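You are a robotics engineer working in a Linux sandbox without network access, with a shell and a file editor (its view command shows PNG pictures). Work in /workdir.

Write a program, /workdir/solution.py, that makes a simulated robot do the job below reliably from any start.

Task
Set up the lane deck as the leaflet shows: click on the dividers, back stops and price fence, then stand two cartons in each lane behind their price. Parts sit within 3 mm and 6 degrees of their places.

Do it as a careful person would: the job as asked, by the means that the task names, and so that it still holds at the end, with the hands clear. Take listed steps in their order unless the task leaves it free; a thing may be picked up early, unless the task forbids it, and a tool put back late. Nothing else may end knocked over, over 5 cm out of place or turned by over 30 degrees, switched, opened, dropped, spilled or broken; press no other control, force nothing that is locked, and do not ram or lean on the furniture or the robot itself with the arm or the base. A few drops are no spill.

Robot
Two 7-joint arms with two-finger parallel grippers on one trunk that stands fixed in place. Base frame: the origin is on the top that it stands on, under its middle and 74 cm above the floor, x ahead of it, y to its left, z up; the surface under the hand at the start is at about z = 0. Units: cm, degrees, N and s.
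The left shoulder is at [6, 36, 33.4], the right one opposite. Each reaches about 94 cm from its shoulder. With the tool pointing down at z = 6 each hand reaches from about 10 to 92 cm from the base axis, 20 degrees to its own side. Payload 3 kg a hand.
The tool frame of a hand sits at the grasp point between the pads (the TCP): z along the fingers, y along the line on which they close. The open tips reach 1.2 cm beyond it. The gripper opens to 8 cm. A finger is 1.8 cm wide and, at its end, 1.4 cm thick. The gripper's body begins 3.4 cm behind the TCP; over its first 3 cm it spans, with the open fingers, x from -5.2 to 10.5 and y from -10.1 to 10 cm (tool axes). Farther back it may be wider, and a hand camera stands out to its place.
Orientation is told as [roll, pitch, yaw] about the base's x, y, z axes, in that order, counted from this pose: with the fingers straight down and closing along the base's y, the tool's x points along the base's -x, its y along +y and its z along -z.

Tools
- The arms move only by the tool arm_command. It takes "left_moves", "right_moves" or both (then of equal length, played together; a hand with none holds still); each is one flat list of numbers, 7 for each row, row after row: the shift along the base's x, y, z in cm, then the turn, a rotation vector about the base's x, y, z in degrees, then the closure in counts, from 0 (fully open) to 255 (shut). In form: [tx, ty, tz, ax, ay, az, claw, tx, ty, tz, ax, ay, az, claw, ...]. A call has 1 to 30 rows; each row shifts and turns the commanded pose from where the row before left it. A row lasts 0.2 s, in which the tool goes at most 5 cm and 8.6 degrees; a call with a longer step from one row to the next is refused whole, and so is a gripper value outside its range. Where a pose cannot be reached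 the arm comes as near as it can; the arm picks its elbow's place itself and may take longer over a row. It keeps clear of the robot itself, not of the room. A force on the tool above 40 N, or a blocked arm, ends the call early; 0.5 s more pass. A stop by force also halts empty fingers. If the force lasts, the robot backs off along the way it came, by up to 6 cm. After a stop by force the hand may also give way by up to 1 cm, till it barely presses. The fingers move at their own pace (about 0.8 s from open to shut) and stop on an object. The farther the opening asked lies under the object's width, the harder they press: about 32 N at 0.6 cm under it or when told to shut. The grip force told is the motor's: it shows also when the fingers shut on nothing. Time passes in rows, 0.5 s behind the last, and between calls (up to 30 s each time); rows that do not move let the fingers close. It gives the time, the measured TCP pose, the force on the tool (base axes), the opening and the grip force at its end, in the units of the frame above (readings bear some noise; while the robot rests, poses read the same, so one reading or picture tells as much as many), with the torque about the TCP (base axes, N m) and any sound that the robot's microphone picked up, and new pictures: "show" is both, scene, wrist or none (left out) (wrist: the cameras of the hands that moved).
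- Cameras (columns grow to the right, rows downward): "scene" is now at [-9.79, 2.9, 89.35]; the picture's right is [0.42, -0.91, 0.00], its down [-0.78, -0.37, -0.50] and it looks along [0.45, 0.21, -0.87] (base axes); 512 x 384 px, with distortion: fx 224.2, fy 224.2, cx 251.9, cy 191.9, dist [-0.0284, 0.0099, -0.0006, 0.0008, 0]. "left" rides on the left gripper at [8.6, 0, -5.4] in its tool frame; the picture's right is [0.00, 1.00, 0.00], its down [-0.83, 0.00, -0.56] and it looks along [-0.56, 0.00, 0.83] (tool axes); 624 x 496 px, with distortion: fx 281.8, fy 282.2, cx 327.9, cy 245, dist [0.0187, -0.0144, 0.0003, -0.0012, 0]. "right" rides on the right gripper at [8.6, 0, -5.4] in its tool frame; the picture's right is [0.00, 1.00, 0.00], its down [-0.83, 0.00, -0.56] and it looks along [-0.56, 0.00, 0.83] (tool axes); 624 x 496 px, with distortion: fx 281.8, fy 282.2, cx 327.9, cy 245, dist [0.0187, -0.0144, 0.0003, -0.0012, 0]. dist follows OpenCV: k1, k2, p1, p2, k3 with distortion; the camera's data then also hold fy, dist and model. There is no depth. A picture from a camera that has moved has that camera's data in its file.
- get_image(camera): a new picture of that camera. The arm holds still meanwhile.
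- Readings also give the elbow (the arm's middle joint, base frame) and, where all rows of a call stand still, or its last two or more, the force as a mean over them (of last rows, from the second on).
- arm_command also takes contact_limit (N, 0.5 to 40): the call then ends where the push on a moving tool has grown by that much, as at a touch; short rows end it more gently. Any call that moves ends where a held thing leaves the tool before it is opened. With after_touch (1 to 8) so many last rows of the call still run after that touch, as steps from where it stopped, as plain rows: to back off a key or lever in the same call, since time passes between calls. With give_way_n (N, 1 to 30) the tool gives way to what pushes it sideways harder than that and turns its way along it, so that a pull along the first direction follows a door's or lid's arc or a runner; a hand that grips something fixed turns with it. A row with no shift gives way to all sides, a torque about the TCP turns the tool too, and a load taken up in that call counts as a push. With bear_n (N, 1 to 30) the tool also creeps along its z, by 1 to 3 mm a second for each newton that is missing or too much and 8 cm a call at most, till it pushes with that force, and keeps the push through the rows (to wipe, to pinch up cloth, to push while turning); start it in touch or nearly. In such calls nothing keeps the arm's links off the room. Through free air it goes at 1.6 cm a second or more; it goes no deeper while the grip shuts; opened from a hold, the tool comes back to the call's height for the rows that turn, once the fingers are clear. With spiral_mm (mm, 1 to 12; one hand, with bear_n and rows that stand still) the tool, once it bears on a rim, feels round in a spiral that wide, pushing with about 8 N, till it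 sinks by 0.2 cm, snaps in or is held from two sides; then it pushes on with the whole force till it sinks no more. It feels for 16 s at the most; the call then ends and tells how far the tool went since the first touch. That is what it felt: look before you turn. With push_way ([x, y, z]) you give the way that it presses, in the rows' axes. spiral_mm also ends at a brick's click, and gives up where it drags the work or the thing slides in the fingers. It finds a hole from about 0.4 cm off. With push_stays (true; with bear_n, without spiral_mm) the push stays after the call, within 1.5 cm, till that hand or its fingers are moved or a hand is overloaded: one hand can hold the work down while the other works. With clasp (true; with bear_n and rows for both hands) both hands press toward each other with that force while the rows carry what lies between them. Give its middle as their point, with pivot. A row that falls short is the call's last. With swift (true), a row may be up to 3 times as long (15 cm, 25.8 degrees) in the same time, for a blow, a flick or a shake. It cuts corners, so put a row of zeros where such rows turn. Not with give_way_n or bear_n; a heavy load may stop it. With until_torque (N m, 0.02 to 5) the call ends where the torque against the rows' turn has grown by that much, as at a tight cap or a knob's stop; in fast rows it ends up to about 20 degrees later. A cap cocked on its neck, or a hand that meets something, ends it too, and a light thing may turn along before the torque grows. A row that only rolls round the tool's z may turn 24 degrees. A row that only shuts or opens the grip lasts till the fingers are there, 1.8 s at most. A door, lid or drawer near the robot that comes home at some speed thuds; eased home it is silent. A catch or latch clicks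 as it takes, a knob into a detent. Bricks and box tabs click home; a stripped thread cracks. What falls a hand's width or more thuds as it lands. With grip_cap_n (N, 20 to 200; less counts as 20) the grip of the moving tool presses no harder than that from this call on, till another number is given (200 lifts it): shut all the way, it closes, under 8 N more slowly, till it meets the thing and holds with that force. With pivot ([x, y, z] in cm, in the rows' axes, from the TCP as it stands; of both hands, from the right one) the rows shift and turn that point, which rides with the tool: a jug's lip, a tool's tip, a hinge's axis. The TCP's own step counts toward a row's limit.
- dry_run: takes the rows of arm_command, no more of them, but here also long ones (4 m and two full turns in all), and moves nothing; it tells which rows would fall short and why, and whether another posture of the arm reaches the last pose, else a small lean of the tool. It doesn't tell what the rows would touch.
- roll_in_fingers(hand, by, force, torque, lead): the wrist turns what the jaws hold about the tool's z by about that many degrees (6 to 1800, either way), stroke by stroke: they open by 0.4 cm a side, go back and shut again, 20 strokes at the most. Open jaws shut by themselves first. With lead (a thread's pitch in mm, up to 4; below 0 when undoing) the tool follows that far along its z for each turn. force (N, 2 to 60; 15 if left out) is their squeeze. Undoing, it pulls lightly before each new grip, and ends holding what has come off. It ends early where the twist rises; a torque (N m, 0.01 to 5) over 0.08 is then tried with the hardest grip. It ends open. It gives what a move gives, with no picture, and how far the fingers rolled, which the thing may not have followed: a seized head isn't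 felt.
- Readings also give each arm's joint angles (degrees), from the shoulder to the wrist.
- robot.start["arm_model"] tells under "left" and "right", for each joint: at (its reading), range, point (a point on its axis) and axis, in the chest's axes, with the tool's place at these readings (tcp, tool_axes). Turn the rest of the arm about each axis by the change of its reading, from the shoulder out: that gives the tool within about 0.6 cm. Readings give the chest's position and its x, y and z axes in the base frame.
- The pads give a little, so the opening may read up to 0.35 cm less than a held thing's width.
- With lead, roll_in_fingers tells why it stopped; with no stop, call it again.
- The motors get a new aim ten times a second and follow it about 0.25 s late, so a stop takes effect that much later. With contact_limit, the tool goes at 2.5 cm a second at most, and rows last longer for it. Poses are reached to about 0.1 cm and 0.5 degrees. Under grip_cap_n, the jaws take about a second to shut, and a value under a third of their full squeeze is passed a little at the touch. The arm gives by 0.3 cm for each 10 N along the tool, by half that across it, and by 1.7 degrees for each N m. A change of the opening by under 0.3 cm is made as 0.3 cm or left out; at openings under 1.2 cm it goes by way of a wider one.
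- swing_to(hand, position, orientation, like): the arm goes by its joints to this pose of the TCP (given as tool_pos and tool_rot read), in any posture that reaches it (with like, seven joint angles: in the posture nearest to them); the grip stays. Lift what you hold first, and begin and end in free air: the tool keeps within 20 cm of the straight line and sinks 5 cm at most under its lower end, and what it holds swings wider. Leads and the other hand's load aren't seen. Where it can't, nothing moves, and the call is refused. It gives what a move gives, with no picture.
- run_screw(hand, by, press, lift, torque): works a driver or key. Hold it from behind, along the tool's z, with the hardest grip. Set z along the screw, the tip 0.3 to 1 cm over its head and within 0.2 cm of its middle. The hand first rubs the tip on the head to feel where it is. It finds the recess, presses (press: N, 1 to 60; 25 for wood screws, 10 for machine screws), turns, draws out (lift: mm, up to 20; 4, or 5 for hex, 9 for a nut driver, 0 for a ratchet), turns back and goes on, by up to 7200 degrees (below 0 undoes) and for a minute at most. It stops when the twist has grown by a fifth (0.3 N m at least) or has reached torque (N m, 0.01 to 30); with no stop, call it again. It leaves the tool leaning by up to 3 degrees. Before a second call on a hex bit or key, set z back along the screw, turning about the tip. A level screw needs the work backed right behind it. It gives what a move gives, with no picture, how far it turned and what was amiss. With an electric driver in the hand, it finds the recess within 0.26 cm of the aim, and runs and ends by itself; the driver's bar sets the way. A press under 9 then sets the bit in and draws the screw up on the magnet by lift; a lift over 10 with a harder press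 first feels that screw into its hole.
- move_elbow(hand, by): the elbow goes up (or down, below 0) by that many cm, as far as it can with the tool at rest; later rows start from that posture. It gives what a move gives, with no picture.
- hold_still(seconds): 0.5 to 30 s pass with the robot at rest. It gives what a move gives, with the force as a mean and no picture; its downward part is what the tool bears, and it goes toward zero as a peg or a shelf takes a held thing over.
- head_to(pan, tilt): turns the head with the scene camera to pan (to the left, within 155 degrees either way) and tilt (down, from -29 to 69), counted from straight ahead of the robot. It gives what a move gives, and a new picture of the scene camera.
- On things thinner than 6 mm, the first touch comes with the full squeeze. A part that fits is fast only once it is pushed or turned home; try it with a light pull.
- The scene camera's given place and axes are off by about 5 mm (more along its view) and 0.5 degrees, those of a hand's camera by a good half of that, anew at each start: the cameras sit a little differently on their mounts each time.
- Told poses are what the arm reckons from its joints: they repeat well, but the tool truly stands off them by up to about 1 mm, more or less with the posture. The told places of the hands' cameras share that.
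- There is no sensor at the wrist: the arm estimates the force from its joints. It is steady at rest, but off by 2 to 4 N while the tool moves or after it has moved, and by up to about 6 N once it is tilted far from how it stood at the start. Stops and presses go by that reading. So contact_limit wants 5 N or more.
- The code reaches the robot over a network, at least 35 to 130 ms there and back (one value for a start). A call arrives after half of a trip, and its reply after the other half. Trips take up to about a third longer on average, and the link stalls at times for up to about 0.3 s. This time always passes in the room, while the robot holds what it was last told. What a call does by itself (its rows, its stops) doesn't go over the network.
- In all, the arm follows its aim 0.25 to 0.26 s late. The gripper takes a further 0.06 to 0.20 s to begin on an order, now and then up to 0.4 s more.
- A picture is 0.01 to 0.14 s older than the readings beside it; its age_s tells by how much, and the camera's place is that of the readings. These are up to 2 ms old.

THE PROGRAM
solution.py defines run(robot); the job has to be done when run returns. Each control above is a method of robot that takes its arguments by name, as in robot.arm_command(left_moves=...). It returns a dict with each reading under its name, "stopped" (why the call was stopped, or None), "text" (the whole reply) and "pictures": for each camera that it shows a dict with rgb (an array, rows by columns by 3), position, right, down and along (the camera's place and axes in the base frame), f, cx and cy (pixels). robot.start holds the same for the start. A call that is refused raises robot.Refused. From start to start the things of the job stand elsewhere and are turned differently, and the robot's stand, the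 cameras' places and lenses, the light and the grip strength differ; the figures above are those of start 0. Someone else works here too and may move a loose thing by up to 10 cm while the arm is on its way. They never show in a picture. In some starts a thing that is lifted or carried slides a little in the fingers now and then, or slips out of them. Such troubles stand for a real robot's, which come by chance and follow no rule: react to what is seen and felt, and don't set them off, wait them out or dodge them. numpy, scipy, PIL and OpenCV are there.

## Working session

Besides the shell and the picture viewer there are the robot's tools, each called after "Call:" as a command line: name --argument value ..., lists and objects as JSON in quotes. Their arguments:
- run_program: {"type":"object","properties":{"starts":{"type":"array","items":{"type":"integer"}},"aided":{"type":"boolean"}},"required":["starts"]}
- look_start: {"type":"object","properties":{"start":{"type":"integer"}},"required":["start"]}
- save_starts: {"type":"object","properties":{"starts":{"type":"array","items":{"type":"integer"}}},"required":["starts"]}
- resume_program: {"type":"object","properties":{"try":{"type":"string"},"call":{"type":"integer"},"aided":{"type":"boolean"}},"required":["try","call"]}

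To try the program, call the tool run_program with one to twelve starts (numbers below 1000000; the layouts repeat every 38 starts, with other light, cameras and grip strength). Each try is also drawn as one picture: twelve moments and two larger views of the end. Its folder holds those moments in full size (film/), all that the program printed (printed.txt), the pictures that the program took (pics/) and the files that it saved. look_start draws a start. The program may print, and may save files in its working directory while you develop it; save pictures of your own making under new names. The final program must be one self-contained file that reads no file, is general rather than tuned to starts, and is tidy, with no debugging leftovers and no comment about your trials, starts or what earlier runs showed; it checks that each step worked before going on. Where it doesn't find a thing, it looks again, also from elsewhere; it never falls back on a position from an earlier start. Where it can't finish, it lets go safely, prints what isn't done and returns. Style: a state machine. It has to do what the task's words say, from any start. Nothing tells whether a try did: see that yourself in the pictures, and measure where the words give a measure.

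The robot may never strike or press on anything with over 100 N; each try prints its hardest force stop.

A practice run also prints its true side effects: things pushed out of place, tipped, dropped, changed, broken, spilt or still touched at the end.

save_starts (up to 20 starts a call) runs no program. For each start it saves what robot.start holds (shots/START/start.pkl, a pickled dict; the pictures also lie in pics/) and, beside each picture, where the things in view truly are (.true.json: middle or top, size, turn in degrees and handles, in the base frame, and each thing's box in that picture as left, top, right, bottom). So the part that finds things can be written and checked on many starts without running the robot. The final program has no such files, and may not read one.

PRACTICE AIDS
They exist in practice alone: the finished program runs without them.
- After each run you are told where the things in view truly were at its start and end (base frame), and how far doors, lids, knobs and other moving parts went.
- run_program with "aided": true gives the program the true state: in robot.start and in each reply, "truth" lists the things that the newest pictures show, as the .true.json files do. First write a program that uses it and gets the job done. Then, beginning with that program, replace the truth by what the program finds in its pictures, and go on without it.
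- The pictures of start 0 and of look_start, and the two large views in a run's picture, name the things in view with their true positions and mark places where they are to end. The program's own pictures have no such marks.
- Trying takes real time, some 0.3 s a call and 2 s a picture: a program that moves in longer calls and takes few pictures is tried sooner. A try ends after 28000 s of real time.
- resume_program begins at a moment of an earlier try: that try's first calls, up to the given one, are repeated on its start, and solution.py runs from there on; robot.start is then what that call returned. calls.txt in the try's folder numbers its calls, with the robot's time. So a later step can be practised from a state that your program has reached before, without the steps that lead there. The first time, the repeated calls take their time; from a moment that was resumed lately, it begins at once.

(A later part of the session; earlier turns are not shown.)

```bash
cd /workdir; sed -n '575,760p' runs/019_start0/notes.txt | grep -v "agree" | sed -E 's/ q \[[^]]*\]//' | cut -c1-230
```

```text
STATE choose
  PLAN Move left price fence [46.39 18.67  1.7 ] -> None [48.28 26.98  0.  ] grip [-0.65  1.6   2.9 ] 0.3 z [ 0.  0. -1.] cost 1.5 cpu 13.5
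STATE approach
  #377 arm_c left rows=4 t=626.7 [48.79, 18.79, 19.12] [0.0, 15.4, -0.1] F [-0.2, 0.5, -2.0] w 8.01 e 64.19
  #378 picture 74 left
  #380 arm_c left rows=13 t=630.3 [47.09, 17.03, 7.83] [-0.2, 0.3, -85.4] F [-1.2, 0.7, -0.9] w 2.01 e 61.7
  #381 picture 75 left
  #382 arm_c left rows=2 t=632.0 [47.17, 17.16, 5.95] [-0.1, 0.2, -85.3] F [-2.3, -0.6, -0.3] w 2.01 e 60.69
  #383 arm_c left rows=6 t=633.8 [47.19, 17.17, 2.99] [-0.1, 0.2, -85.3] F [-0.7, -0.5, -0.7] w 2.01 e 58.9
STATE grip
  #384 arm_c left rows=1 t=635.2 [47.17, 17.18, 2.99] [-0.1, 0.3, -85.3] F [-1.0, 0.1, -0.2] w 0.26 e 58.9
  #385 picture 76 left
STATE carry
  #386 arm_c left rows=30 t=642.7 [47.52, 26.62, 21.96] [-0.2, 0.1, 60.7] F [-1.0, 0.4, -3.2] w 0.26 e 65.61
  #387 arm_c left rows=13 t=645.9 [47.66, 28.45, 4.78] [-0.2, 0.4, 89.9] F [-1.9, 0.9, -1.5] w 0.26 e 60.8
STATE aim
  #388 picture 77 left
    TRUTH aim price fence off(tool) [-0.14  0.04 -0.01] tilt 0 yaw -90.0 mine -90.2 
  AIM price fence slide [0. 0. 0. 0. 0. 0.] deck [0. 0. 0. 0. 0. 0.]
STATE stand
  #389 arm_c left rows=1 t=647.0 [47.55, 28.6, 4.76] [-0.2, 0.4, 89.9] F [-2.4, 0.9, -2.1] w 0.26 e 60.91
  #390 arm_c left rows=2 t=648.0 [47.59, 28.61, 4.24] [-0.2, 0.4, 89.9] F [-2.3, -0.2, -1.6] w 0.26 e 60.72
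  #391 arm_c left rows=5 t=649.9 [47.56, 28.64, 2.99] [-0.1, 0.2, 90.4] F [-2.0, 0.3, -0.5] w 0.26 e 60.01 STOPPED stopped in row 5 (left hand): the force on the tool changed by as much as was asked; the commanded pose now lies on
    TEXT left joints allow a turn about the tool's z of: [360.0, -70.0] | stopped in row 5 (left hand): the force on the tool changed by as much as was asked; the commanded pose now lies on the row's line, as far along as the tool
STATE release
  #392 arm_c left rows=1 t=650.9 [47.55, 28.65, 2.98] [-0.1, 0.2, 90.4] F [-2.0, 0.8, -1.5] w 1.46 e 60.01
  #393 arm_c left rows=4 t=652.3 [47.52, 28.61, 7.94] [-0.1, 0.2, 90.4] F [-2.1, 1.5, -3.4] w 1.46 e 62.8
STATE choose
  #395 arm_c left rows=22 t=658.7 [12.03, 90.0, 39.44] [0.0, 0.2, 69.5] F [-1.7, -1.0, -2.6] w 8.01 e 65.3
  #396 swing left rows=0 t=660.9 [12.02, 89.95, 39.48] [0.2, 0.2, 69.6] F [-1.5, 0.2, -0.9] w 8.01 e 65.4
  PLAN Move right price fence [48.28 26.98  1.7 ] -> price fence [25.69 20.93  1.4 ] grip [-0.65 -1.6   2.9 ] 0.3 z [ 0.  0. -1.] cost 2.1 cpu 1.8
STATE approach
  #399 arm_c right rows=30 t=668.6 [40.91, 5.75, 27.01] [-0.4, 4.2, -11.8] F [1.4, 0.3, 0.4] w 7.97 e 62.69
  #400 arm_c right rows=9 t=671.0 [47.55, 26.98, 19.22] [0.1, 5.1, 0.0] F [-0.4, 0.9, 1.2] w 7.97 e 45.09
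  #401 move_ right rows=0 t=672.3 [47.56, 26.97, 19.24] [0.0, 5.0, 0.0] F [0.7, 0.1, 0.6] w 7.97 e 46.91
  #402 picture 78 right
  #404 arm_c right rows=14 t=676.1 [47.74, 25.38, 7.98] [0.0, -0.1, 90.2] F [0.9, 0.1, 0.5] w 1.99 e 43.19
  #405 move_ right rows=0 t=677.2 [47.68, 25.36, 7.91] [0.0, 0.0, 90.2] F [1.5, 0.7, 0.7] w 1.99 e 44.69
  #406 picture 79 right
    TRUTH approach price fence off(tool) [-0.12 -0.02  0.  ] tilt 0 yaw -89.0 mine -89.9 
  #407 arm_c right rows=3 t=678.9 [47.57, 25.3, 5.87] [0.0, 0.0, 90.6] F [-1.3, 1.2, 3.4] w 1.99 e 43.19
  #408 arm_c right rows=6 t=680.8 [47.57, 25.33, 2.86] [0.0, 0.0, 90.7] F [-0.5, 1.6, -0.1] w 1.99 e 40.0
STATE grip
  #409 arm_c right rows=1 t=681.8 [47.55, 25.33, 2.83] [0.0, 0.0, 90.6] F [-0.6, 1.3, -0.2] w 0.27 e 40.0
  #410 picture 80 right
    TRUTH grip price fence off(tool) [-0.18 -0.03 -0.  ] tilt 0 yaw -89.0 mine -89.2 
STATE carry
  #411 arm_c right rows=17 t=686.3 [25.05, 19.32, 9.43] [0.1, -0.2, 90.1] F [0.3, 1.1, -0.4] w 0.27 e 54.5
  #412 move_ right rows=0 t=687.8 [25.01, 19.35, 9.43] [0.0, -0.1, 89.7] F [1.0, 0.9, -1.3] w 0.27 e 57.4
STATE aim
  #413 picture 81 right
  AIM price fence slide [0. 0. 0. 0. 0. 0.] deck [0. 0. 0. 0. 0. 0.]
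STATE click
  #414 arm_c right rows=9 t=690.4 [25.03, 19.37, 5.32] [0.0, -0.1, 89.8] F [0.5, 2.4, 0.1] w 0.27 e 54.21
  #415 arm_c right rows=4 t=691.8 [25.13, 19.28, 4.48] [-0.1, 0.1, 89.8] F [1.3, -1.2, 0.6] w 0.27 e 52.99
  #416 arm_c right rows=5 t=693.5 [25.14, 19.26, 4.35] [0.0, -0.1, 89.8] F [-1.2, -9.3, 16.1] w 0.27 e 52.59
  #417 arm_c right rows=1 t=694.3 [25.14, 19.26, 4.35] [0.0, -0.1, 89.8] F [-1.6, -10.4, 18.7] w 0.27 e 52.59
  #418 arm_c right rows=1 t=695.1 [25.14, 19.26, 4.34] [-0.1, -0.1, 89.8] F [-0.3, -10.4, 22.7] w 0.27 e 52.6
  #419 arm_c right rows=1 t=695.9 [25.14, 19.26, 4.33] [-0.1, -0.2, 89.8] F [-0.7, -11.5, 24.9] w 0.27 e 52.6
  #420 arm_c right rows=1 t=696.9 [25.15, 19.23, 4.23] [0.0, -0.2, 89.8] F [0.7, -4.1, 1.2] w 0.27 e 52.59 HEARD snap
  #421 arm_c right rows=1 t=698.5 [25.15, 19.23, 4.23] [0.0, -0.2, 89.8] F [0.4, 1.4, 0.4] w 1.38 e 52.59
  #422 arm_c right rows=1 t=699.3 [25.08, 19.3, 4.6] [0.0, -0.2, 89.8] F [0.2, 1.5, 0.5] w 1.38 e 52.68
  #423 arm_c right rows=1 t=700.4 [25.13, 19.29, 4.58] [0.0, -0.2, 90.1] F [3.2, 2.6, -0.6] w 0.26 e 52.68
  #424 arm_c right rows=5 t=702.0 [25.13, 19.29, 4.57] [-0.1, -0.2, 90.1] F [1.9, -3.3, 17.1] w 0.26 e 52.68
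  #425 arm_c right rows=1 t=702.8 [25.13, 19.29, 4.57] [-0.1, -0.3, 90.1] F [1.2, -3.9, 20.3] w 0.26 e 52.68
  #426 arm_c right rows=1 t=703.6 [25.13, 19.29, 4.57] [-0.1, -0.3, 90.1] F [-0.1, -7.3, 26.5] w 0.26 e 52.68
  #427 arm_c right rows=1 t=704.4 [25.13, 19.29, 4.57] [-0.1, -0.3, 90.1] F [5.2, 4.3, -0.7] w 0.26 e 52.7
  #428 arm_c right rows=11 t=707.2 [25.05, 19.23, 9.61] [0.0, -0.1, 90.3] F [0.5, 0.7, 0.2] w 0.26 e 55.49 HEARD pop
PRINT the price fence did not click
STATE put_aside
STATE carry
  #430 arm_c right rows=16 t=711.8 [47.62, 19.52, 4.71] [0.0, -0.2, 90.3] F [1.1, 0.9, 0.6] w 0.26 e 45.72
  #431 move_ right rows=0 t=712.9 [47.62, 19.46, 4.65] [0.0, -0.1, 90.3] F [0.3, 1.5, 0.4] w 0.26 e 47.3
STATE aim
  #432 picture 82 right
  AIM price fence slide [-0.03  0.01  0.34 -0.02 -0.86 -0.07] deck [0. 0. 0. 0. 0. 0.]
STATE stand
  #433 arm_c right rows=1 t=714.1 [47.66, 19.42, 4.68] [0.0, 1.0, 89.9] F [1.1, -1.0, 0.8] w 0.26 e 46.91
  #434 arm_c right rows=1 t=715.0 [47.74, 19.35, 4.44] [0.0, 1.0, 89.8] F [-0.1, 1.5, 0.9] w 0.26 e 46.6
  #435 arm_c right rows=5 t=716.6 [47.62, 19.42, 3.17] [0.0, 0.3, 89.8] F [-0.2, -0.3, 3.0] w 0.26 e 44.8
STATE release
  #436 arm_c right rows=1 t=717.6 [47.59, 19.41, 3.01] [-0.2, 0.8, 89.8] F [-0.5, 0.9, 0.2] w 1.46 e 44.58
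  #437 arm_c right rows=4 t=719.0 [47.59, 19.47, 8.02] [-0.2, 0.8, 89.8] F [-0.9, 1.3, -1.3] w 1.46 e 47.4
STATE choose
  #439 arm_c right rows=17 t=724.7 [48.03, -28.14, 43.49] [0.1, 0.7, 0.2] F [-0.7, 1.7, 0.3] w 7.96 e 62.8
  #440 move_ right rows=0 t=726.2 [48.04, -28.1, 43.46] [0.0, 0.7, 0.3] F [1.2, 0.3, -0.2] w 7.96 e 65.09
  #441 swing right rows=0 t=727.8 [48.06, -28.14, 43.4] [0.0, 0.7, 0.2] F [0.8, 1.3, 1.7] w 7.96 e 65.7
  PLAN Move right price fence [48.29 20.98  1.7 ] -> price fence [25.69 20.93  1.4 ] grip [-0.65 -1.6   2.9 ] 0.3 z [ 0.  0. -1.] cost 2.2 cpu 1.4
STATE approach
  #444 arm_c right rows=15 t=731.8 [50.71, 20.96, 19.17] [0.0, 15.1, 0.4] F [-0.3, 1.4, -0.1] w 7.96 e 48.41
  #445 picture 83 right
  #447 arm_c right rows=15 t=735.9 [47.6, 19.41, 7.83] [-0.1, 0.0, 90.4] F [0.0, 1.1, 0.1] w 2.01 e 49.12
  #448 picture 84 right
  #449 arm_c right rows=2 t=737.5 [47.46, 19.23, 5.86] [-0.1, 0.0, 90.3] F [0.8, -0.1, -0.9] w 2.01 e 48.19
  #450 arm_c right rows=6 t=739.3 [47.47, 19.43, 2.95] [-0.1, 0.0, 89.9] F [0.6, 1.9, 0.9] w 2.01 e 46.3
STATE grip
  #451 arm_c right rows=1 t=740.3 [47.46, 19.44, 2.96] [-0.1, 0.0, 89.9] F [0.6, 1.5, 0.8] w 0.26 e 46.4
  #452 picture 85 right
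STATE carry
  #453 arm_c right rows=17 t=742.1 [47.45, 19.4, 10.39] [-0.1, -0.1, 89.9] F [-0.1, 1.1, -1.5] w 0.0 e 50.48 STOPPED stopped in row 5 (right hand): the held thing left the tool; the commanded pose is now the measured one
    TEXT right joints allow a turn about the tool's z of: [180.0, -200.0] | stopped in row 5 (right hand): the held thing left the tool; the commanded pose is now the measured one
STATE dropped
  #454 arm_c right rows=1 t=743.1 [47.44, 19.39, 10.42] [-0.1, 0.0, 89.9] F [0.2, 0.8, -0.7] w 1.39 e 50.48
  #455 arm_c right rows=4 t=744.5 [47.43, 19.38, 15.36] [-0.1, 0.0, 89.9] F [-0.1, 1.3, 0.1] w 1.39 e 52.8
PRINT price fence: it slipped from the fingers
STATE search_near
  #457 arm_c right rows=15 t=748.4 [51.37, 20.1, 26.88] [-0.1, 20.2, -15.1] F [1.8, 1.6, 0.5] w 7.97 e 50.7
  #458 picture 86 right
  #460 arm_c right rows=30 t=755.5 [50.8, 24.64, 21.49] [0.0, -1.3, -156.2] F [-0.1, 1.3, 0.8] w 7.97 e 47.1
  #461 arm_c right rows=5 t=757.2 [50.6, 25.18, 20.61] [0.1, -5.0, -119.8] F [2.1, 1.4, 0.9] w 7.97 e 44.41
  #462 move_ right rows=0 t=758.6 [50.59, 25.21, 20.63] [0.1, -5.0, -120.0] F [0.9, 0.7, 1.4] w 7.97 e 46.11
  #463 picture 87 right
  #465 arm_c right rows=30 t=765.7 [43.93, 22.23, 20.61] [-0.1, -5.0, 19.6] F [0.3, 1.5, -0.7] w 7.97 e 56.11
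  #466 arm_c right rows=4 t=767.1 [43.24, 21.82, 20.7] [0.1, -5.0, -10.1] F [0.7, 2.8, 0.8] w 7.97 e 56.1
  #467 picture 88 right
  #469 arm_c right rows=11 t=770.4 [46.5, 16.26, 20.52] [0.2, -5.2, 70.4] F [0.1, 1.2, -0.3] w 7.97 e 58.6
  #470 picture 89 right
  #472 arm_c right rows=9 t=773.4 [51.67, 17.42, 20.68] [0.1, -5.2, 135.5] F [0.2, 0.6, -0.2] w 7.97 e 54.9
  #473 picture 90 right
STATE choose
  PLAN Move right price fence [48.25 20.62  1.7 ] -> price fence [25.69 20.93  1.4 ] grip [-0.65 -1.6   2.9 ] 0.3 z [ 0.  0. -1.] cost 2.3 cpu 1.2
STATE approach
  #476 arm_c right rows=21 t=781.8 [50.67, 20.73, 19.16] [-0.2, 15.3, -0.3] F [-0.3, 0.1, 0.4] w 7.97 e 48.79
  #477 picture 91 right
  #479 arm_c right rows=15 t=785.9 [47.7, 18.97, 7.8] [0.0, 0.2, 91.3] F [0.3, -1.3, 0.1] w 1.97 e 50.6
  #480 picture 92 right
  #481 arm_c right rows=2 t=787.6 [47.55, 18.92, 5.92] [0.0, 0.2, 91.3] F [1.2, 0.7, 1.1] w 1.97 e 49.69
  #482 arm_c right rows=6 t=789.4 [47.58, 18.9, 2.95] [0.0, 0.2, 91.3] F [1.5, 0.0, 0.8] w 1.97 e 47.99
STATE grip
  #483 arm_c right rows=1 t=790.6 [47.57, 18.9, 2.97] [0.0, 0.1, 91.3] F [1.6, 0.0, 0.7] w 0.26 e 47.99
  #484 picture 93 right
STATE carry
  #485 arm_c right rows=17 t=792.6 [47.53, 18.86, 11.31] [0.0, 0.1, 91.3] F [0.8, -0.3, -1.9] w 0.0 e 52.5 STOPPED stopped in row 5 (right hand): the held thing left the tool; the commanded pose is now the measured one
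    TEXT right joints allow a turn about the tool's z of: [180.0, -190.0] | stopped in row 5 (right hand): the held thing left the tool; the commanded pose is now the measured one
STATE dropped
  #486 arm_c right rows=1 t=793.6 [47.54, 18.88, 11.32] [0.0, 0.1, 91.3] F [0.9, -0.4, -1.7] w 1.39 e 52.5
  #487 arm_c right rows=4 t=795.1 [47.49, 18.84, 16.36] [0.0, 0.1, 91.3] F [0.9, 1.9, -0.7] w 1.39 e 54.6
PRINT price fence: it slipped from the fingers
STATE search_near
  #489 arm_c right rows=15 t=799.0 [51.41, 19.6, 26.78] [-0.3, 20.1, -15.1] F [0.1, 2.8, -0.5] w 7.99 e 51.19
  #490 picture 94 right
  #492 arm_c right rows=30 t=806.1 [50.83, 24.16, 21.42] [0.0, -1.3, -156.4] F [1.3, 0.3, -1.2] w 7.99 e 49.6
  #493 arm_c right rows=5 t=807.7 [50.7, 24.72, 20.64] [0.2, -4.9, -119.7] F [1.4, -0.3, 1.1] w 7.99 e 46.79
  #494 picture 95 right
  #496 arm_c right rows=30 t=814.8 [44.01, 21.75, 20.64] [-0.2, -5.0, 19.3] F [0.8, 0.0, 0.0] w 7.99 e 56.3
  #497 arm_c right rows=4 t=816.2 [43.42, 21.35, 20.62] [0.0, -5.0, -10.3] F [0.7, -1.2, -0.4] w 7.99 e 56.21
  #498 picture 96 right
  #500 arm_c right rows=11 t=819.6 [46.48, 15.84, 20.69] [0.0, -5.1, 70.2] F [-0.6, 0.0, -0.3] w 7.99 e 58.8
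  #501 picture 97 right
  #503 arm_c right rows=9 t=822.5 [51.77, 17.0, 20.51] [0.1, -5.0, 135.1] F [0.8, 0.8, 0.5] w 7.99 e 55.01
  #504 picture 98 right
```

```bash
cd /workdir; sed -n '1105,1232p' runs/019_start0/notes.txt | sed -E 's/ q \[[^]]*\]//' | grep -v "TEXT\|agree approach" | cut -c1-200
```

```text
  #690 arm_c right rows=4 t=1098.1 [28.35, 9.38, 13.61] [0.1, 0.1, 0.2] F [1.6, -0.4, -0.3] w 6.17 e 62.3
STATE choose
  PLAN Move right air freshener carton [21.51 -3.39  3.9 ] -> front air freshener carton [28.35 24.79  1.4 ] grip [0.  0.  7.6] 5.5 z [ 0.  0. -1.] cost 2.4 cpu 0.7
STATE approach
  #693 arm_c right rows=4 t=1100.5 [21.53, -3.48, 12.64] [0.1, -0.3, 5.3] F [0.7, 1.0, 0.3] w 6.77 e 65.6
  #694 picture 130 right
    TRUTH approach air freshener carton off(tool) [ 0.01 -0.01 -0.  ] tilt 0 yaw -84.0 mine -84.7 
  #695 arm_c right rows=3 t=1102.2 [21.38, -3.28, 10.61] [0.2, 0.0, 6.3] F [1.1, 1.4, 1.7] w 6.77 e 65.21
  #696 arm_c right rows=7 t=1104.2 [21.41, -3.44, 7.57] [0.2, 0.0, 6.3] F [1.5, 0.5, -0.2] w 6.77 e 64.01
STATE grip
  #697 arm_c right rows=1 t=1105.7 [21.36, -3.48, 7.6] [-0.2, -0.1, 6.2] F [0.3, 1.1, 0.0] w 5.36 e 63.98
  #698 picture 131 right
    TRUTH grip air freshener carton off(tool) [-0.19 -0.12  0.  ] tilt 0 yaw -84.0 mine -83.9 
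STATE carry
  #699 arm_c right rows=29 t=1112.7 [28.33, 24.77, 18.34] [-0.1, -0.1, -179.8] F [1.7, 0.4, 1.3] w 5.36 e 55.89
  #700 move_ right rows=0 t=1114.1 [28.29, 24.77, 18.3] [-0.2, -0.1, -179.8] F [1.1, 0.3, 0.6] w 5.36 e 57.51
STATE aim
  #701 picture 132 right
    TRUTH aim air freshener carton off(tool) [-0.14 -0.11  0.  ] tilt 0 yaw 90.0 mine 90.1 
  AIM air freshener carton slide [0. 0. 0. 0. 0. 0.] deck [0. 0. 0. 0. 0. 0.]
STATE stand
  #702 arm_c right rows=1 t=1115.2 [28.34, 24.9, 18.23] [-0.1, -0.1, -179.5] F [0.8, 0.2, 0.5] w 5.36 e 57.4
  #703 arm_c right rows=17 t=1119.2 [28.38, 24.86, 10.28] [-0.1, -0.1, -179.5] F [1.0, 0.5, 0.7] w 5.36 e 54.09
  #704 arm_c right rows=5 t=1120.5 [28.37, 24.88, 9.89] [-0.2, -0.1, -179.5] F [3.4, 0.5, 1.4] w 5.36 e 54.0 STOPPED stopped in row 3 (right hand): the force on the tool changed by as much as was aske
  #705 arm_c right rows=9 t=1122.9 [28.34, 24.89, 18.23] [-0.2, -0.1, -180.0] F [1.6, -0.2, 0.1] w 5.36 e 57.51
PRINT the air freshener carton met something
STATE put_aside
STATE carry
  #707 arm_c right rows=28 t=1130.0 [48.29, 26.83, 9.56] [-0.2, -0.2, 0.5] F [0.2, 0.8, -0.7] w 5.36 e 44.79
STATE aim
  #708 picture 133 right
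    TRUTH aim air freshener carton off(tool) [-0.15 -0.11  0.06] tilt 0 yaw -90.0 mine -89.6 
  AIM air freshener carton slide [0. 0. 0. 0. 0. 0.] deck [0. 0. 0. 0. 0. 0.]
STATE stand
  #709 arm_c right rows=1 t=1131.0 [48.21, 26.85, 9.55] [-0.2, -0.2, 0.0] F [0.2, -0.8, -0.4] w 5.36 e 44.8
  #710 arm_c right rows=2 t=1132.0 [48.21, 26.88, 8.8] [-0.2, -0.2, 0.0] F [-0.8, 0.7, 1.1] w 5.36 e 44.4
  #711 arm_c right rows=5 t=1133.7 [48.22, 26.91, 7.57] [-0.3, -0.2, 0.0] F [-0.4, 1.0, 5.2] w 5.36 e 43.71
STATE release
  #712 arm_c right rows=1 t=1135.6 [48.22, 26.91, 7.58] [-0.3, -0.2, 0.0] F [0.3, 1.8, 0.6] w 6.26 e 43.71
  #713 arm_c right rows=4 t=1137.0 [48.19, 26.86, 12.31] [-0.3, -0.2, 0.0] F [1.2, 1.3, -0.8] w 6.26 e 46.21
STATE choose
  PLAN Move right air freshener carton [48.28 26.98  3.9 ] -> front air freshener carton [28.35 24.79  1.4 ] grip [0.  0.  7.6] 5.5 z [ 0.  0. -1.] cost 2.1 cpu 0.7
STATE approach
  #716 arm_c right rows=27 t=1144.0 [48.24, 26.93, 12.55] [-0.2, -0.1, -180.0] F [1.5, 1.5, -0.3] w 6.85 e 45.8
  #717 picture 134 right
    TRUTH approach air freshener carton off(tool) [ 0.22  0.08 -0.  ] tilt 0 yaw -90.0 mine -89.9 
  #718 arm_c right rows=2 t=1145.7 [48.45, 26.74, 10.54] [-0.1, -0.1, -179.5] F [1.0, 1.0, 0.3] w 6.85 e 44.79
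  #719 arm_c right rows=6 t=1147.5 [48.46, 26.8, 7.62] [-0.2, -0.1, -179.5] F [2.5, -0.4, 0.9] w 6.85 e 43.21
STATE grip
  #720 arm_c right rows=1 t=1149.0 [48.48, 26.8, 7.65] [-0.2, 0.0, -179.5] F [1.4, -0.4, 0.7] w 5.36 e 43.18
  #721 picture 135 right
    TRUTH grip air freshener carton off(tool) [ 0.05 -0.   -0.  ] tilt 0 yaw -90.0 mine -89.4 
STATE carry
  #722 arm_c right rows=14 t=1153.0 [28.34, 24.82, 18.41] [-0.3, 0.1, 179.8] F [0.8, -0.5, -0.2] w 5.36 e 57.32
STATE aim
  #723 picture 136 right
    TRUTH aim air freshener carton off(tool) [ 0.08  0.02 -0.04] tilt 0 yaw -90.0 mine -90.1 
  AIM air freshener carton slide [0. 0. 0. 0. 0. 0.] deck [0. 0. 0. 0. 0. 0.]
STATE stand
  #724 arm_c right rows=1 t=1154.1 [28.38, 24.82, 18.4] [-0.3, 0.1, 179.9] F [1.1, -0.4, -0.2] w 5.36 e 57.3
  #725 arm_c right rows=17 t=1158.1 [28.45, 24.82, 10.28] [-0.3, 0.1, 179.8] F [1.6, 0.0, 1.5] w 5.36 e 53.99
  #726 arm_c right rows=5 t=1159.8 [28.4, 24.82, 9.05] [-0.3, 0.1, 179.9] F [2.0, 0.1, -0.2] w 5.36 e 53.41
STATE release
  #727 arm_c right rows=1 t=1160.8 [28.4, 24.77, 9.05] [-0.3, 0.1, 179.9] F [1.3, 0.9, 0.9] w 6.26 e 53.41
  #728 arm_c right rows=4 t=1162.2 [28.4, 24.76, 14.04] [-0.3, 0.1, 179.8] F [0.5, 0.6, -1.3] w 6.26 e 55.69
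STATE choose
  PLAN Move right rose soap carton [ 31.2  -19.78   4.25] -> front rose soap carton [28.13 32.49  1.4 ] grip [0.  0.  8.3] 5.5 z [-0.26  0.   -0.97] cost 3.3 cpu 0.7
STATE approach
  #731 arm_c right rows=14 t=1166.6 [31.13, -19.85, 13.28] [-0.3, -15.2, -178.8] F [2.3, 2.7, 1.9] w 6.85 e 65.91
  #732 picture 137 right
    TRUTH approach rose soap carton off(tool) [ 0.09  0.02 -0.08] tilt 0 yaw -89.0 mine -88.9 
  #733 arm_c right rows=2 t=1168.3 [31.28, -19.79, 11.33] [-0.2, -15.2, -178.8] F [0.9, 0.8, 1.2] w 6.85 e 65.8
  #734 arm_c right rows=7 t=1170.3 [31.22, -19.97, 8.29] [-0.2, -15.2, -178.8] F [0.8, 1.3, 0.0] w 6.85 e 65.08
STATE grip
  #735 arm_c right rows=1 t=1171.8 [31.22, -19.96, 8.29] [-0.2, -15.1, -178.8] F [0.8, 1.6, 0.2] w 5.47 e 65.08
  #736 picture 138 right
    TRUTH grip rose soap carton off(tool) [ 0.04  0.   -0.06] tilt 0 yaw -89.0 mine -89.0 
STATE carry
  #737 arm_c right rows=27 t=1178.3 [28.2, 32.46, 19.51] [-0.2, -15.0, -179.8] F [0.9, 0.3, -0.1] w 5.47 e 50.28
STATE aim
  #738 picture 139 right
    TRUTH aim rose soap carton off(tool) [0.07 0.02 0.36] tilt 0 yaw -90.0 mine -90.0 FAR
  AIM rose soap carton slide [0. 0. 0. 0. 0. 0.] deck [0. 0. 0. 0. 0. 0.]
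STATE stand
  #739 arm_c right rows=1 t=1179.4 [28.06, 32.38, 19.48] [-0.2, -15.0, -179.7] F [1.7, -0.4, 0.6] w 5.47 e 50.4
  #740 arm_c right rows=18 t=1183.6 [28.02, 32.33, 10.88] [-0.3, -15.0, -179.7] F [0.7, 0.2, 0.7] w 5.47 e 46.4
  #741 arm_c right rows=5 t=1185.7 [28.14, 32.45, 10.07] [-0.2, -15.0, -179.7] F [0.2, 1.5, 1.7] w 5.47 e 45.91 STOPPED stopped in row 5 (right hand): the force on the tool changed by as much as was a
STATE release
  #742 arm_c right rows=1 t=1186.7 [28.1, 32.42, 10.07] [-0.2, -15.0, -179.7] F [1.3, 1.5, 1.4] w 6.17 e 45.91
  #743 arm_c right rows=4 t=1188.1 [28.13, 32.39, 15.06] [-0.2, -14.9, -179.8] F [1.0, 1.0, 1.2] w 6.17 e 48.0
STATE choose
STATE inspect
  #745 arm_c right rows=30 t=1195.3 [40.47, -52.0, 33.35] [-0.2, -5.6, 19.8] F [1.8, 1.2, -0.1] w 7.97 e 64.49
  #746 arm_c right rows=14 t=1198.8 [12.02, -90.02, 39.34] [-0.1, -0.1, -70.3] F [0.1, 0.0, -0.4] w 7.97 e 65.4
  #748 arm_c left rows=19 t=1203.5 [36.72, 29.85, 22.37] [0.2, 25.1, 0.1] F [-0.2, -0.1, -0.7] w 7.97 e 65.6
  #749 picture 140 left
  #751 arm_c left rows=3 t=1205.2 [33.14, 21.02, 23.17] [0.1, 15.1, 0.2] F [-1.2, 0.3, -1.3] w 7.97 e 63.8
  #752 picture 141 left
  #754 arm_c left rows=3 t=1207.1 [36.84, 11.83, 22.46] [0.2, 24.9, 0.1] F [-1.1, 0.8, -0.9] w 7.97 e 65.47
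  #755 picture 142 left
   agree update rose soap carton [28.13 32.49  5.65] 0.59 2.37 at place
   agree update rose soap carton [31.2  32.49  5.65] 0.73 2.35 at place
   agree update air freshener carton [28.35 24.79  5.3 ] 0.73 2.91 at place
   agree update air freshener carton [31.82 24.79  5.3 ] 0.58 2.75 at place
   agree update flush block carton [32.44 17.1   4.9 ] 0.69 2.75 at place
   agree update moth ball carton [31.55  9.39  5.1 ] 0.60 2.58 at place
   agree update moth ball carton [28.29  9.39  5.1 ] 0.81 2.66 at place
   agree update back stop [34.98 24.8   4.2 ] 0.44 2.24 at place
   agree update back stop [35.8 17.1  4.2] 0.69 1.47 at place
   agree update back stop [34.16 32.5   4.2 ] 0.64 1.62 at place
   agree update back stop [34.62  9.4   4.2 ] 0.65 1.51 at place
   agree update divider [33.33  5.55  3.4 ] 0.72 1.24 at place
   agree update divider [33.27 28.65  3.4 ] 0.46 2.00 at place
   agree update divider [33.31 13.25  3.4 ] 0.53 1.62 at place
   agree update divider [33.29 20.95  3.4 ] 0.42 1.93 at place
   agree update divider [33.25 36.35  3.4 ] 0.67 1.17 at place
   agree update price fence [25.69 20.93  3.1 ] 0.99 2.07 at place
   agree update flush block carton [28.57 17.09  4.9 ] 0.45 2.90 at place
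STATE choose
PRINT no way to set the rear air freshener carton
  #757 arm_c left rows=25 t=1216.8 [11.93, 90.13, 39.38] [-0.2, 0.0, 69.9] F [-1.4, -0.3, -1.0] w 7.97 e 65.39
  #758 swing left rows=0 t=1218.0 [11.86, 90.16, 39.4] [0.0, -0.1, 69.9] F [-2.0, 0.6, -0.5] w 7.97 e 65.41
PRINT not done: rear air freshener carton
```

```bash
cd /workdir; sed -n '670,784p' runs/019_start10/notes.txt | sed -E 's/ q \[[^]]*\]//' | grep -v "TEXT\|agree approach\|picture" | cut -c1-200
```

```text
  #446 arm_c left rows=1 t=734.2 [47.8, 37.58, 3.13] [0.4, 14.9, 90.5] F [1.1, 0.1, 1.5] w 1.38 e 60.1
  #447 arm_c left rows=4 t=735.5 [47.77, 37.47, 8.09] [0.4, 14.9, 90.5] F [0.8, 0.1, 1.3] w 1.38 e 62.82
STATE choose
  PLAN Handover left back stop [42.32  5.96  1.06] -> None [45.33 14.27 19.05] grip [-1.4  0.   0.6] 4.2 z [0.87 0.   0.5 ] cost 10.5 cpu 2.5
STATE approach
  #450 arm_c left rows=30 t=744.9 [45.32, 7.76, 9.63] [-22.8, -4.3, -89.3] F [0.4, -0.1, 0.1] w 5.45 e 59.11
  #451 arm_c left rows=1 t=745.6 [45.15, 7.74, 7.71] [-22.7, -4.3, -89.3] F [0.6, 2.6, 1.0] w 5.45 e 58.19
    TRUTH approach back stop off(tool) [ 0.03  0.01 -0.16] tilt 112 yaw 179.0 mine 38.7 FAR
  #453 arm_c left rows=3 t=747.3 [44.21, 7.54, 5.92] [-22.7, -4.3, -89.3] F [2.4, 1.2, 0.7] w 5.45 e 57.5
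  #454 arm_c left rows=7 t=749.3 [43.13, 7.39, 3.0] [-22.7, -4.3, -89.3] F [1.2, 2.9, 0.0] w 5.45 e 56.1
STATE grip
  #455 arm_c left rows=1 t=751.0 [43.13, 7.4, 2.99] [-22.7, -4.3, -89.2] F [1.4, 2.6, 0.0] w 4.16 e 56.1
    TRUTH grip back stop off(tool) [ 0.07  0.1  -0.2 ] tilt 113 yaw 179.0 mine 38.9 FAR
STATE carry
  #457 arm_c left rows=13 t=754.4 [44.74, 14.44, 20.36] [42.3, -43.8, -140.8] F [3.6, 2.3, 1.1] w 4.16 e 56.71
  #458 move_ left rows=0 t=756.1 [44.81, 14.39, 20.37] [42.3, -43.8, -140.7] F [5.8, 2.2, 2.1] w 4.16 e 65.09
STATE aim
    TRUTH aim back stop off(tool) [0.27 0.07 0.02] tilt 72 yaw 161.0 mine -149.4 FAR
  AIM back stop slide [0. 0. 0. 0. 0. 0.] deck [0. 0. 0. 0. 0. 0.]
STATE take_over
  #462 arm_c right rows=30 t=763.9 [40.06, 6.12, 23.48] [56.8, -14.4, 9.5] F [0.2, 0.4, 0.8] w 1.97 e 64.73
  #463 arm_c right rows=3 t=765.3 [41.13, 7.78, 22.87] [56.8, -14.4, 9.6] F [0.0, 0.7, 0.4] w 1.97 e 63.91
  #464 arm_c right rows=7 t=767.2 [42.39, 10.32, 21.83] [56.8, -14.4, 9.6] F [0.7, 0.2, 0.0] w 1.97 e 62.2
  #465 arm_c right rows=1 t=769.2 [42.42, 10.34, 21.83] [56.8, -14.3, 9.5] F [0.1, -1.0, 0.1] w 0.32 e 62.2
  #466 arm_c left rows=1 t=771.5 [44.8, 14.52, 20.48] [42.7, -44.1, -141.1] F [3.1, 1.9, 0.1] w 4.86 e 65.1
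  #467 arm_c left rows=4 t=772.8 [44.68, 18.63, 23.01] [42.2, -43.8, -140.8] F [3.7, -1.8, 2.3] w 4.86 e 64.2
  #469 arm_c left rows=19 t=777.3 [48.12, 27.97, 43.35] [0.1, 0.0, 0.4] F [0.5, 1.0, -0.7] w 7.97 e 64.2
  #470 swing left rows=0 t=782.4 [48.12, 27.95, 43.37] [0.2, 0.0, 0.1] F [1.9, 1.6, 0.8] w 7.97 e 65.72
  #472 arm_c left rows=20 t=787.2 [11.96, 90.06, 39.46] [0.0, 0.1, 70.0] F [-1.0, 0.9, 0.4] w 7.97 e 65.31
  #473 swing left rows=0 t=789.7 [11.96, 90.06, 39.45] [0.1, -0.2, 70.0] F [-0.9, 0.9, 2.4] w 7.97 e 65.39
STATE put_aside
STATE carry
  #476 arm_c right rows=14 t=793.5 [47.3, 5.87, 7.22] [0.0, 29.9, 89.4] F [-0.2, 0.8, 1.3] w 0.32 e 51.5
STATE aim
    TRUTH aim back stop off(tool) [-0.31  0.12  0.06] tilt 0 yaw -90.0 mine -90.4 FAR
  AIM back stop slide [-0.36 -0.01  0.37  0.03  0.8  -0.03] deck [0. 0. 0. 0. 0. 0.]
STATE stand
  #478 arm_c right rows=1 t=794.4 [46.95, 5.65, 7.22] [-0.2, 29.2, 89.4] F [1.3, 1.6, 1.5] w 0.32 e 51.99
  #479 arm_c right rows=1 t=795.2 [47.14, 5.58, 7.09] [-0.2, 29.2, 89.4] F [0.2, 1.0, 1.7] w 0.32 e 51.9
  #480 arm_c right rows=5 t=796.8 [47.14, 5.64, 5.7] [-0.2, 29.2, 89.4] F [0.2, -0.4, 3.1] w 0.32 e 51.11
STATE release
  #481 arm_c right rows=1 t=797.7 [47.16, 5.64, 5.58] [-0.2, 29.3, 89.4] F [0.9, -0.3, 0.8] w 1.43 e 51.0
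  #482 arm_c right rows=4 t=799.2 [47.1, 5.5, 10.66] [-0.2, 29.3, 89.4] F [0.8, 1.0, -1.0] w 1.43 e 53.7
STATE choose
  PLAN Move right back stop [48.32  5.92  2.8 ] -> None [35.37 35.94  0.  ] grip [-1.1  0.   5. ] 0.4 z [ 0.  0. -1.] cost 2.9 cpu 2.6
STATE approach
  #485 arm_c right rows=6 t=803.8 [47.24, 5.93, 9.99] [-0.1, 0.2, 89.7] F [-0.1, 1.5, -0.1] w 2.02 e 57.3
    TRUTH approach back stop off(tool) [ 0.02  0.12 -0.  ] tilt 0 yaw -90.0 mine -90.1 
  #487 arm_c right rows=3 t=805.3 [47.04, 5.78, 7.94] [-0.1, 0.2, 89.7] F [0.0, 0.7, 0.8] w 2.02 e 56.3
  #488 arm_c right rows=6 t=807.1 [47.08, 5.67, 5.02] [-0.1, 0.2, 89.6] F [1.2, 0.4, 1.6] w 2.02 e 54.82
STATE grip
  #489 arm_c right rows=1 t=808.3 [47.08, 5.67, 5.02] [-0.1, 0.2, 89.6] F [1.5, 0.6, 1.6] w 0.35 e 54.82
    TRUTH grip back stop off(tool) [-0.16 -0.09 -0.  ] tilt 0 yaw -90.0 mine -90.2 
STATE carry
  #491 arm_c right rows=21 t=813.9 [34.23, 35.94, 6.82] [-0.1, 0.2, 89.6] F [1.9, -0.8, -0.2] w 0.35 e 40.21
STATE aim
    TRUTH aim back stop off(tool) [-0.19 -0.04 -0.  ] tilt 0 yaw -90.0 mine -90.2 
  AIM back stop slide [0. 0. 0. 0. 0. 0.] deck [0. 0. 0. 0. 0. 0.]
STATE stand
  #493 arm_c right rows=1 t=814.8 [34.42, 35.83, 6.87] [-0.1, 0.2, 89.7] F [0.5, 0.2, -0.9] w 0.35 e 40.21
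  #494 arm_c right rows=2 t=815.8 [34.3, 35.94, 6.18] [-0.1, 0.2, 89.7] F [0.6, 0.4, 0.0] w 0.35 e 39.8
  #495 arm_c right rows=5 t=817.7 [34.39, 35.91, 5.04] [-0.1, 0.2, 89.7] F [0.0, 0.0, 1.2] w 0.35 e 39.08 STOPPED stopped in row 5 (right hand): the force on the tool changed by as much as was asked; 
STATE release
  #496 arm_c right rows=1 t=818.7 [34.39, 35.9, 5.03] [-0.1, 0.2, 89.7] F [0.1, 0.2, 0.8] w 1.46 e 39.08
  #497 arm_c right rows=4 t=820.0 [34.39, 35.87, 10.02] [-0.1, 0.2, 89.6] F [0.0, 0.8, -0.9] w 1.46 e 42.0
STATE choose
  PLAN Move right back stop [35.37 35.94  2.8 ] -> back stop 1 [34.24 17.49  1.4 ] grip [-1.1  0.   5. ] 0.4 z [ 0.  0. -1.] cost 0.3 cpu 2.2
STATE approach
  #500 arm_c right rows=1 t=823.8 [34.28, 35.87, 9.99] [-0.1, 0.2, 89.7] F [0.3, 0.0, -1.3] w 2.05 e 42.09
    TRUTH approach back stop off(tool) [-0.26 -0.13 -0.  ] tilt 0 yaw -90.0 mine -90.1 
  #502 arm_c right rows=2 t=825.3 [34.19, 35.96, 7.99] [-0.1, 0.2, 89.7] F [0.9, 0.8, 0.8] w 2.05 e 40.89
  #503 arm_c right rows=6 t=827.1 [34.23, 35.95, 5.0] [-0.1, 0.2, 89.7] F [-0.1, 0.9, 1.9] w 2.05 e 39.11
STATE grip
  #504 arm_c right rows=1 t=828.4 [34.23, 35.95, 4.99] [-0.1, 0.2, 89.7] F [-0.2, 0.8, 1.7] w 0.35 e 39.11
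    TRUTH grip back stop off(tool) [-0.24  0.03 -0.  ] tilt 0 yaw -90.0 mine -90.3 
STATE carry
  #506 arm_c right rows=14 t=832.2 [33.1, 17.48, 8.67] [-0.1, 0.2, 89.7] F [0.9, 0.4, 0.5] w 0.35 e 55.5
STATE aim
    TRUTH aim back stop off(tool) [-0.21  0.   -0.02] tilt 0 yaw -90.0 mine -90.3 
  AIM back stop slide [0. 0. 0. 0. 0. 0.] deck [-0.09 -0.1  -0.05 -0.   -0.    0.01]
STATE click
  #508 arm_c right rows=3 t=833.6 [33.01, 17.37, 7.35] [-0.1, 0.2, 89.6] F [2.0, 1.2, 0.1] w 0.35 e 54.9
  #509 arm_c right rows=4 t=834.9 [33.1, 17.35, 6.68] [-0.3, 0.2, 89.6] F [2.5, -0.3, 1.6] w 0.35 e 54.51
  #510 arm_c right rows=5 t=836.5 [33.12, 17.4, 6.46] [-0.5, 0.4, 89.5] F [0.6, -4.2, 15.2] w 0.35 e 54.38
  #511 arm_c right rows=1 t=837.3 [33.15, 17.36, 6.38] [-0.3, 0.3, 89.5] F [1.4, -8.2, 17.9] w 0.35 e 54.3 HEARD snap
  #512 arm_c right rows=1 t=838.1 [33.15, 17.36, 6.38] [-0.3, 0.2, 89.5] F [6.0, 0.5, 0.4] w 0.35 e 54.3
STATE release
  #513 arm_c right rows=1 t=839.9 [33.18, 17.35, 6.38] [-0.2, 0.2, 89.5] F [1.0, -0.8, 0.7] w 1.46 e 54.31
  #514 arm_c right rows=4 t=841.3 [33.01, 17.37, 11.35] [-0.2, 0.2, 89.9] F [0.1, 1.3, -0.2] w 1.46 e 56.9
STATE choose
PRINT no way to set the back stop 2
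  #516 arm_c right rows=30 t=850.0 [34.91, -60.75, 33.48] [-0.1, -0.1, -18.4] F [1.7, 1.9, 0.5] w 7.99 e 64.7
  #517 arm_c right rows=11 t=852.7 [11.96, -89.99, 39.41] [0.2, -0.1, -69.9] F [-0.2, 1.8, 0.9] w 7.99 e 65.4
  #518 swing right rows=0 t=854.5 [12.0, -89.99, 39.4] [0.1, -0.2, -69.8] F [1.6, 0.6, 0.5] w 7.99 e 65.41
PRINT not done: back stop 2, price fence, rear flush block carton, rear moth ball carton, rear air freshener carton, rear rose soap carton, front flush block carton, front moth ball carton, front air 
```

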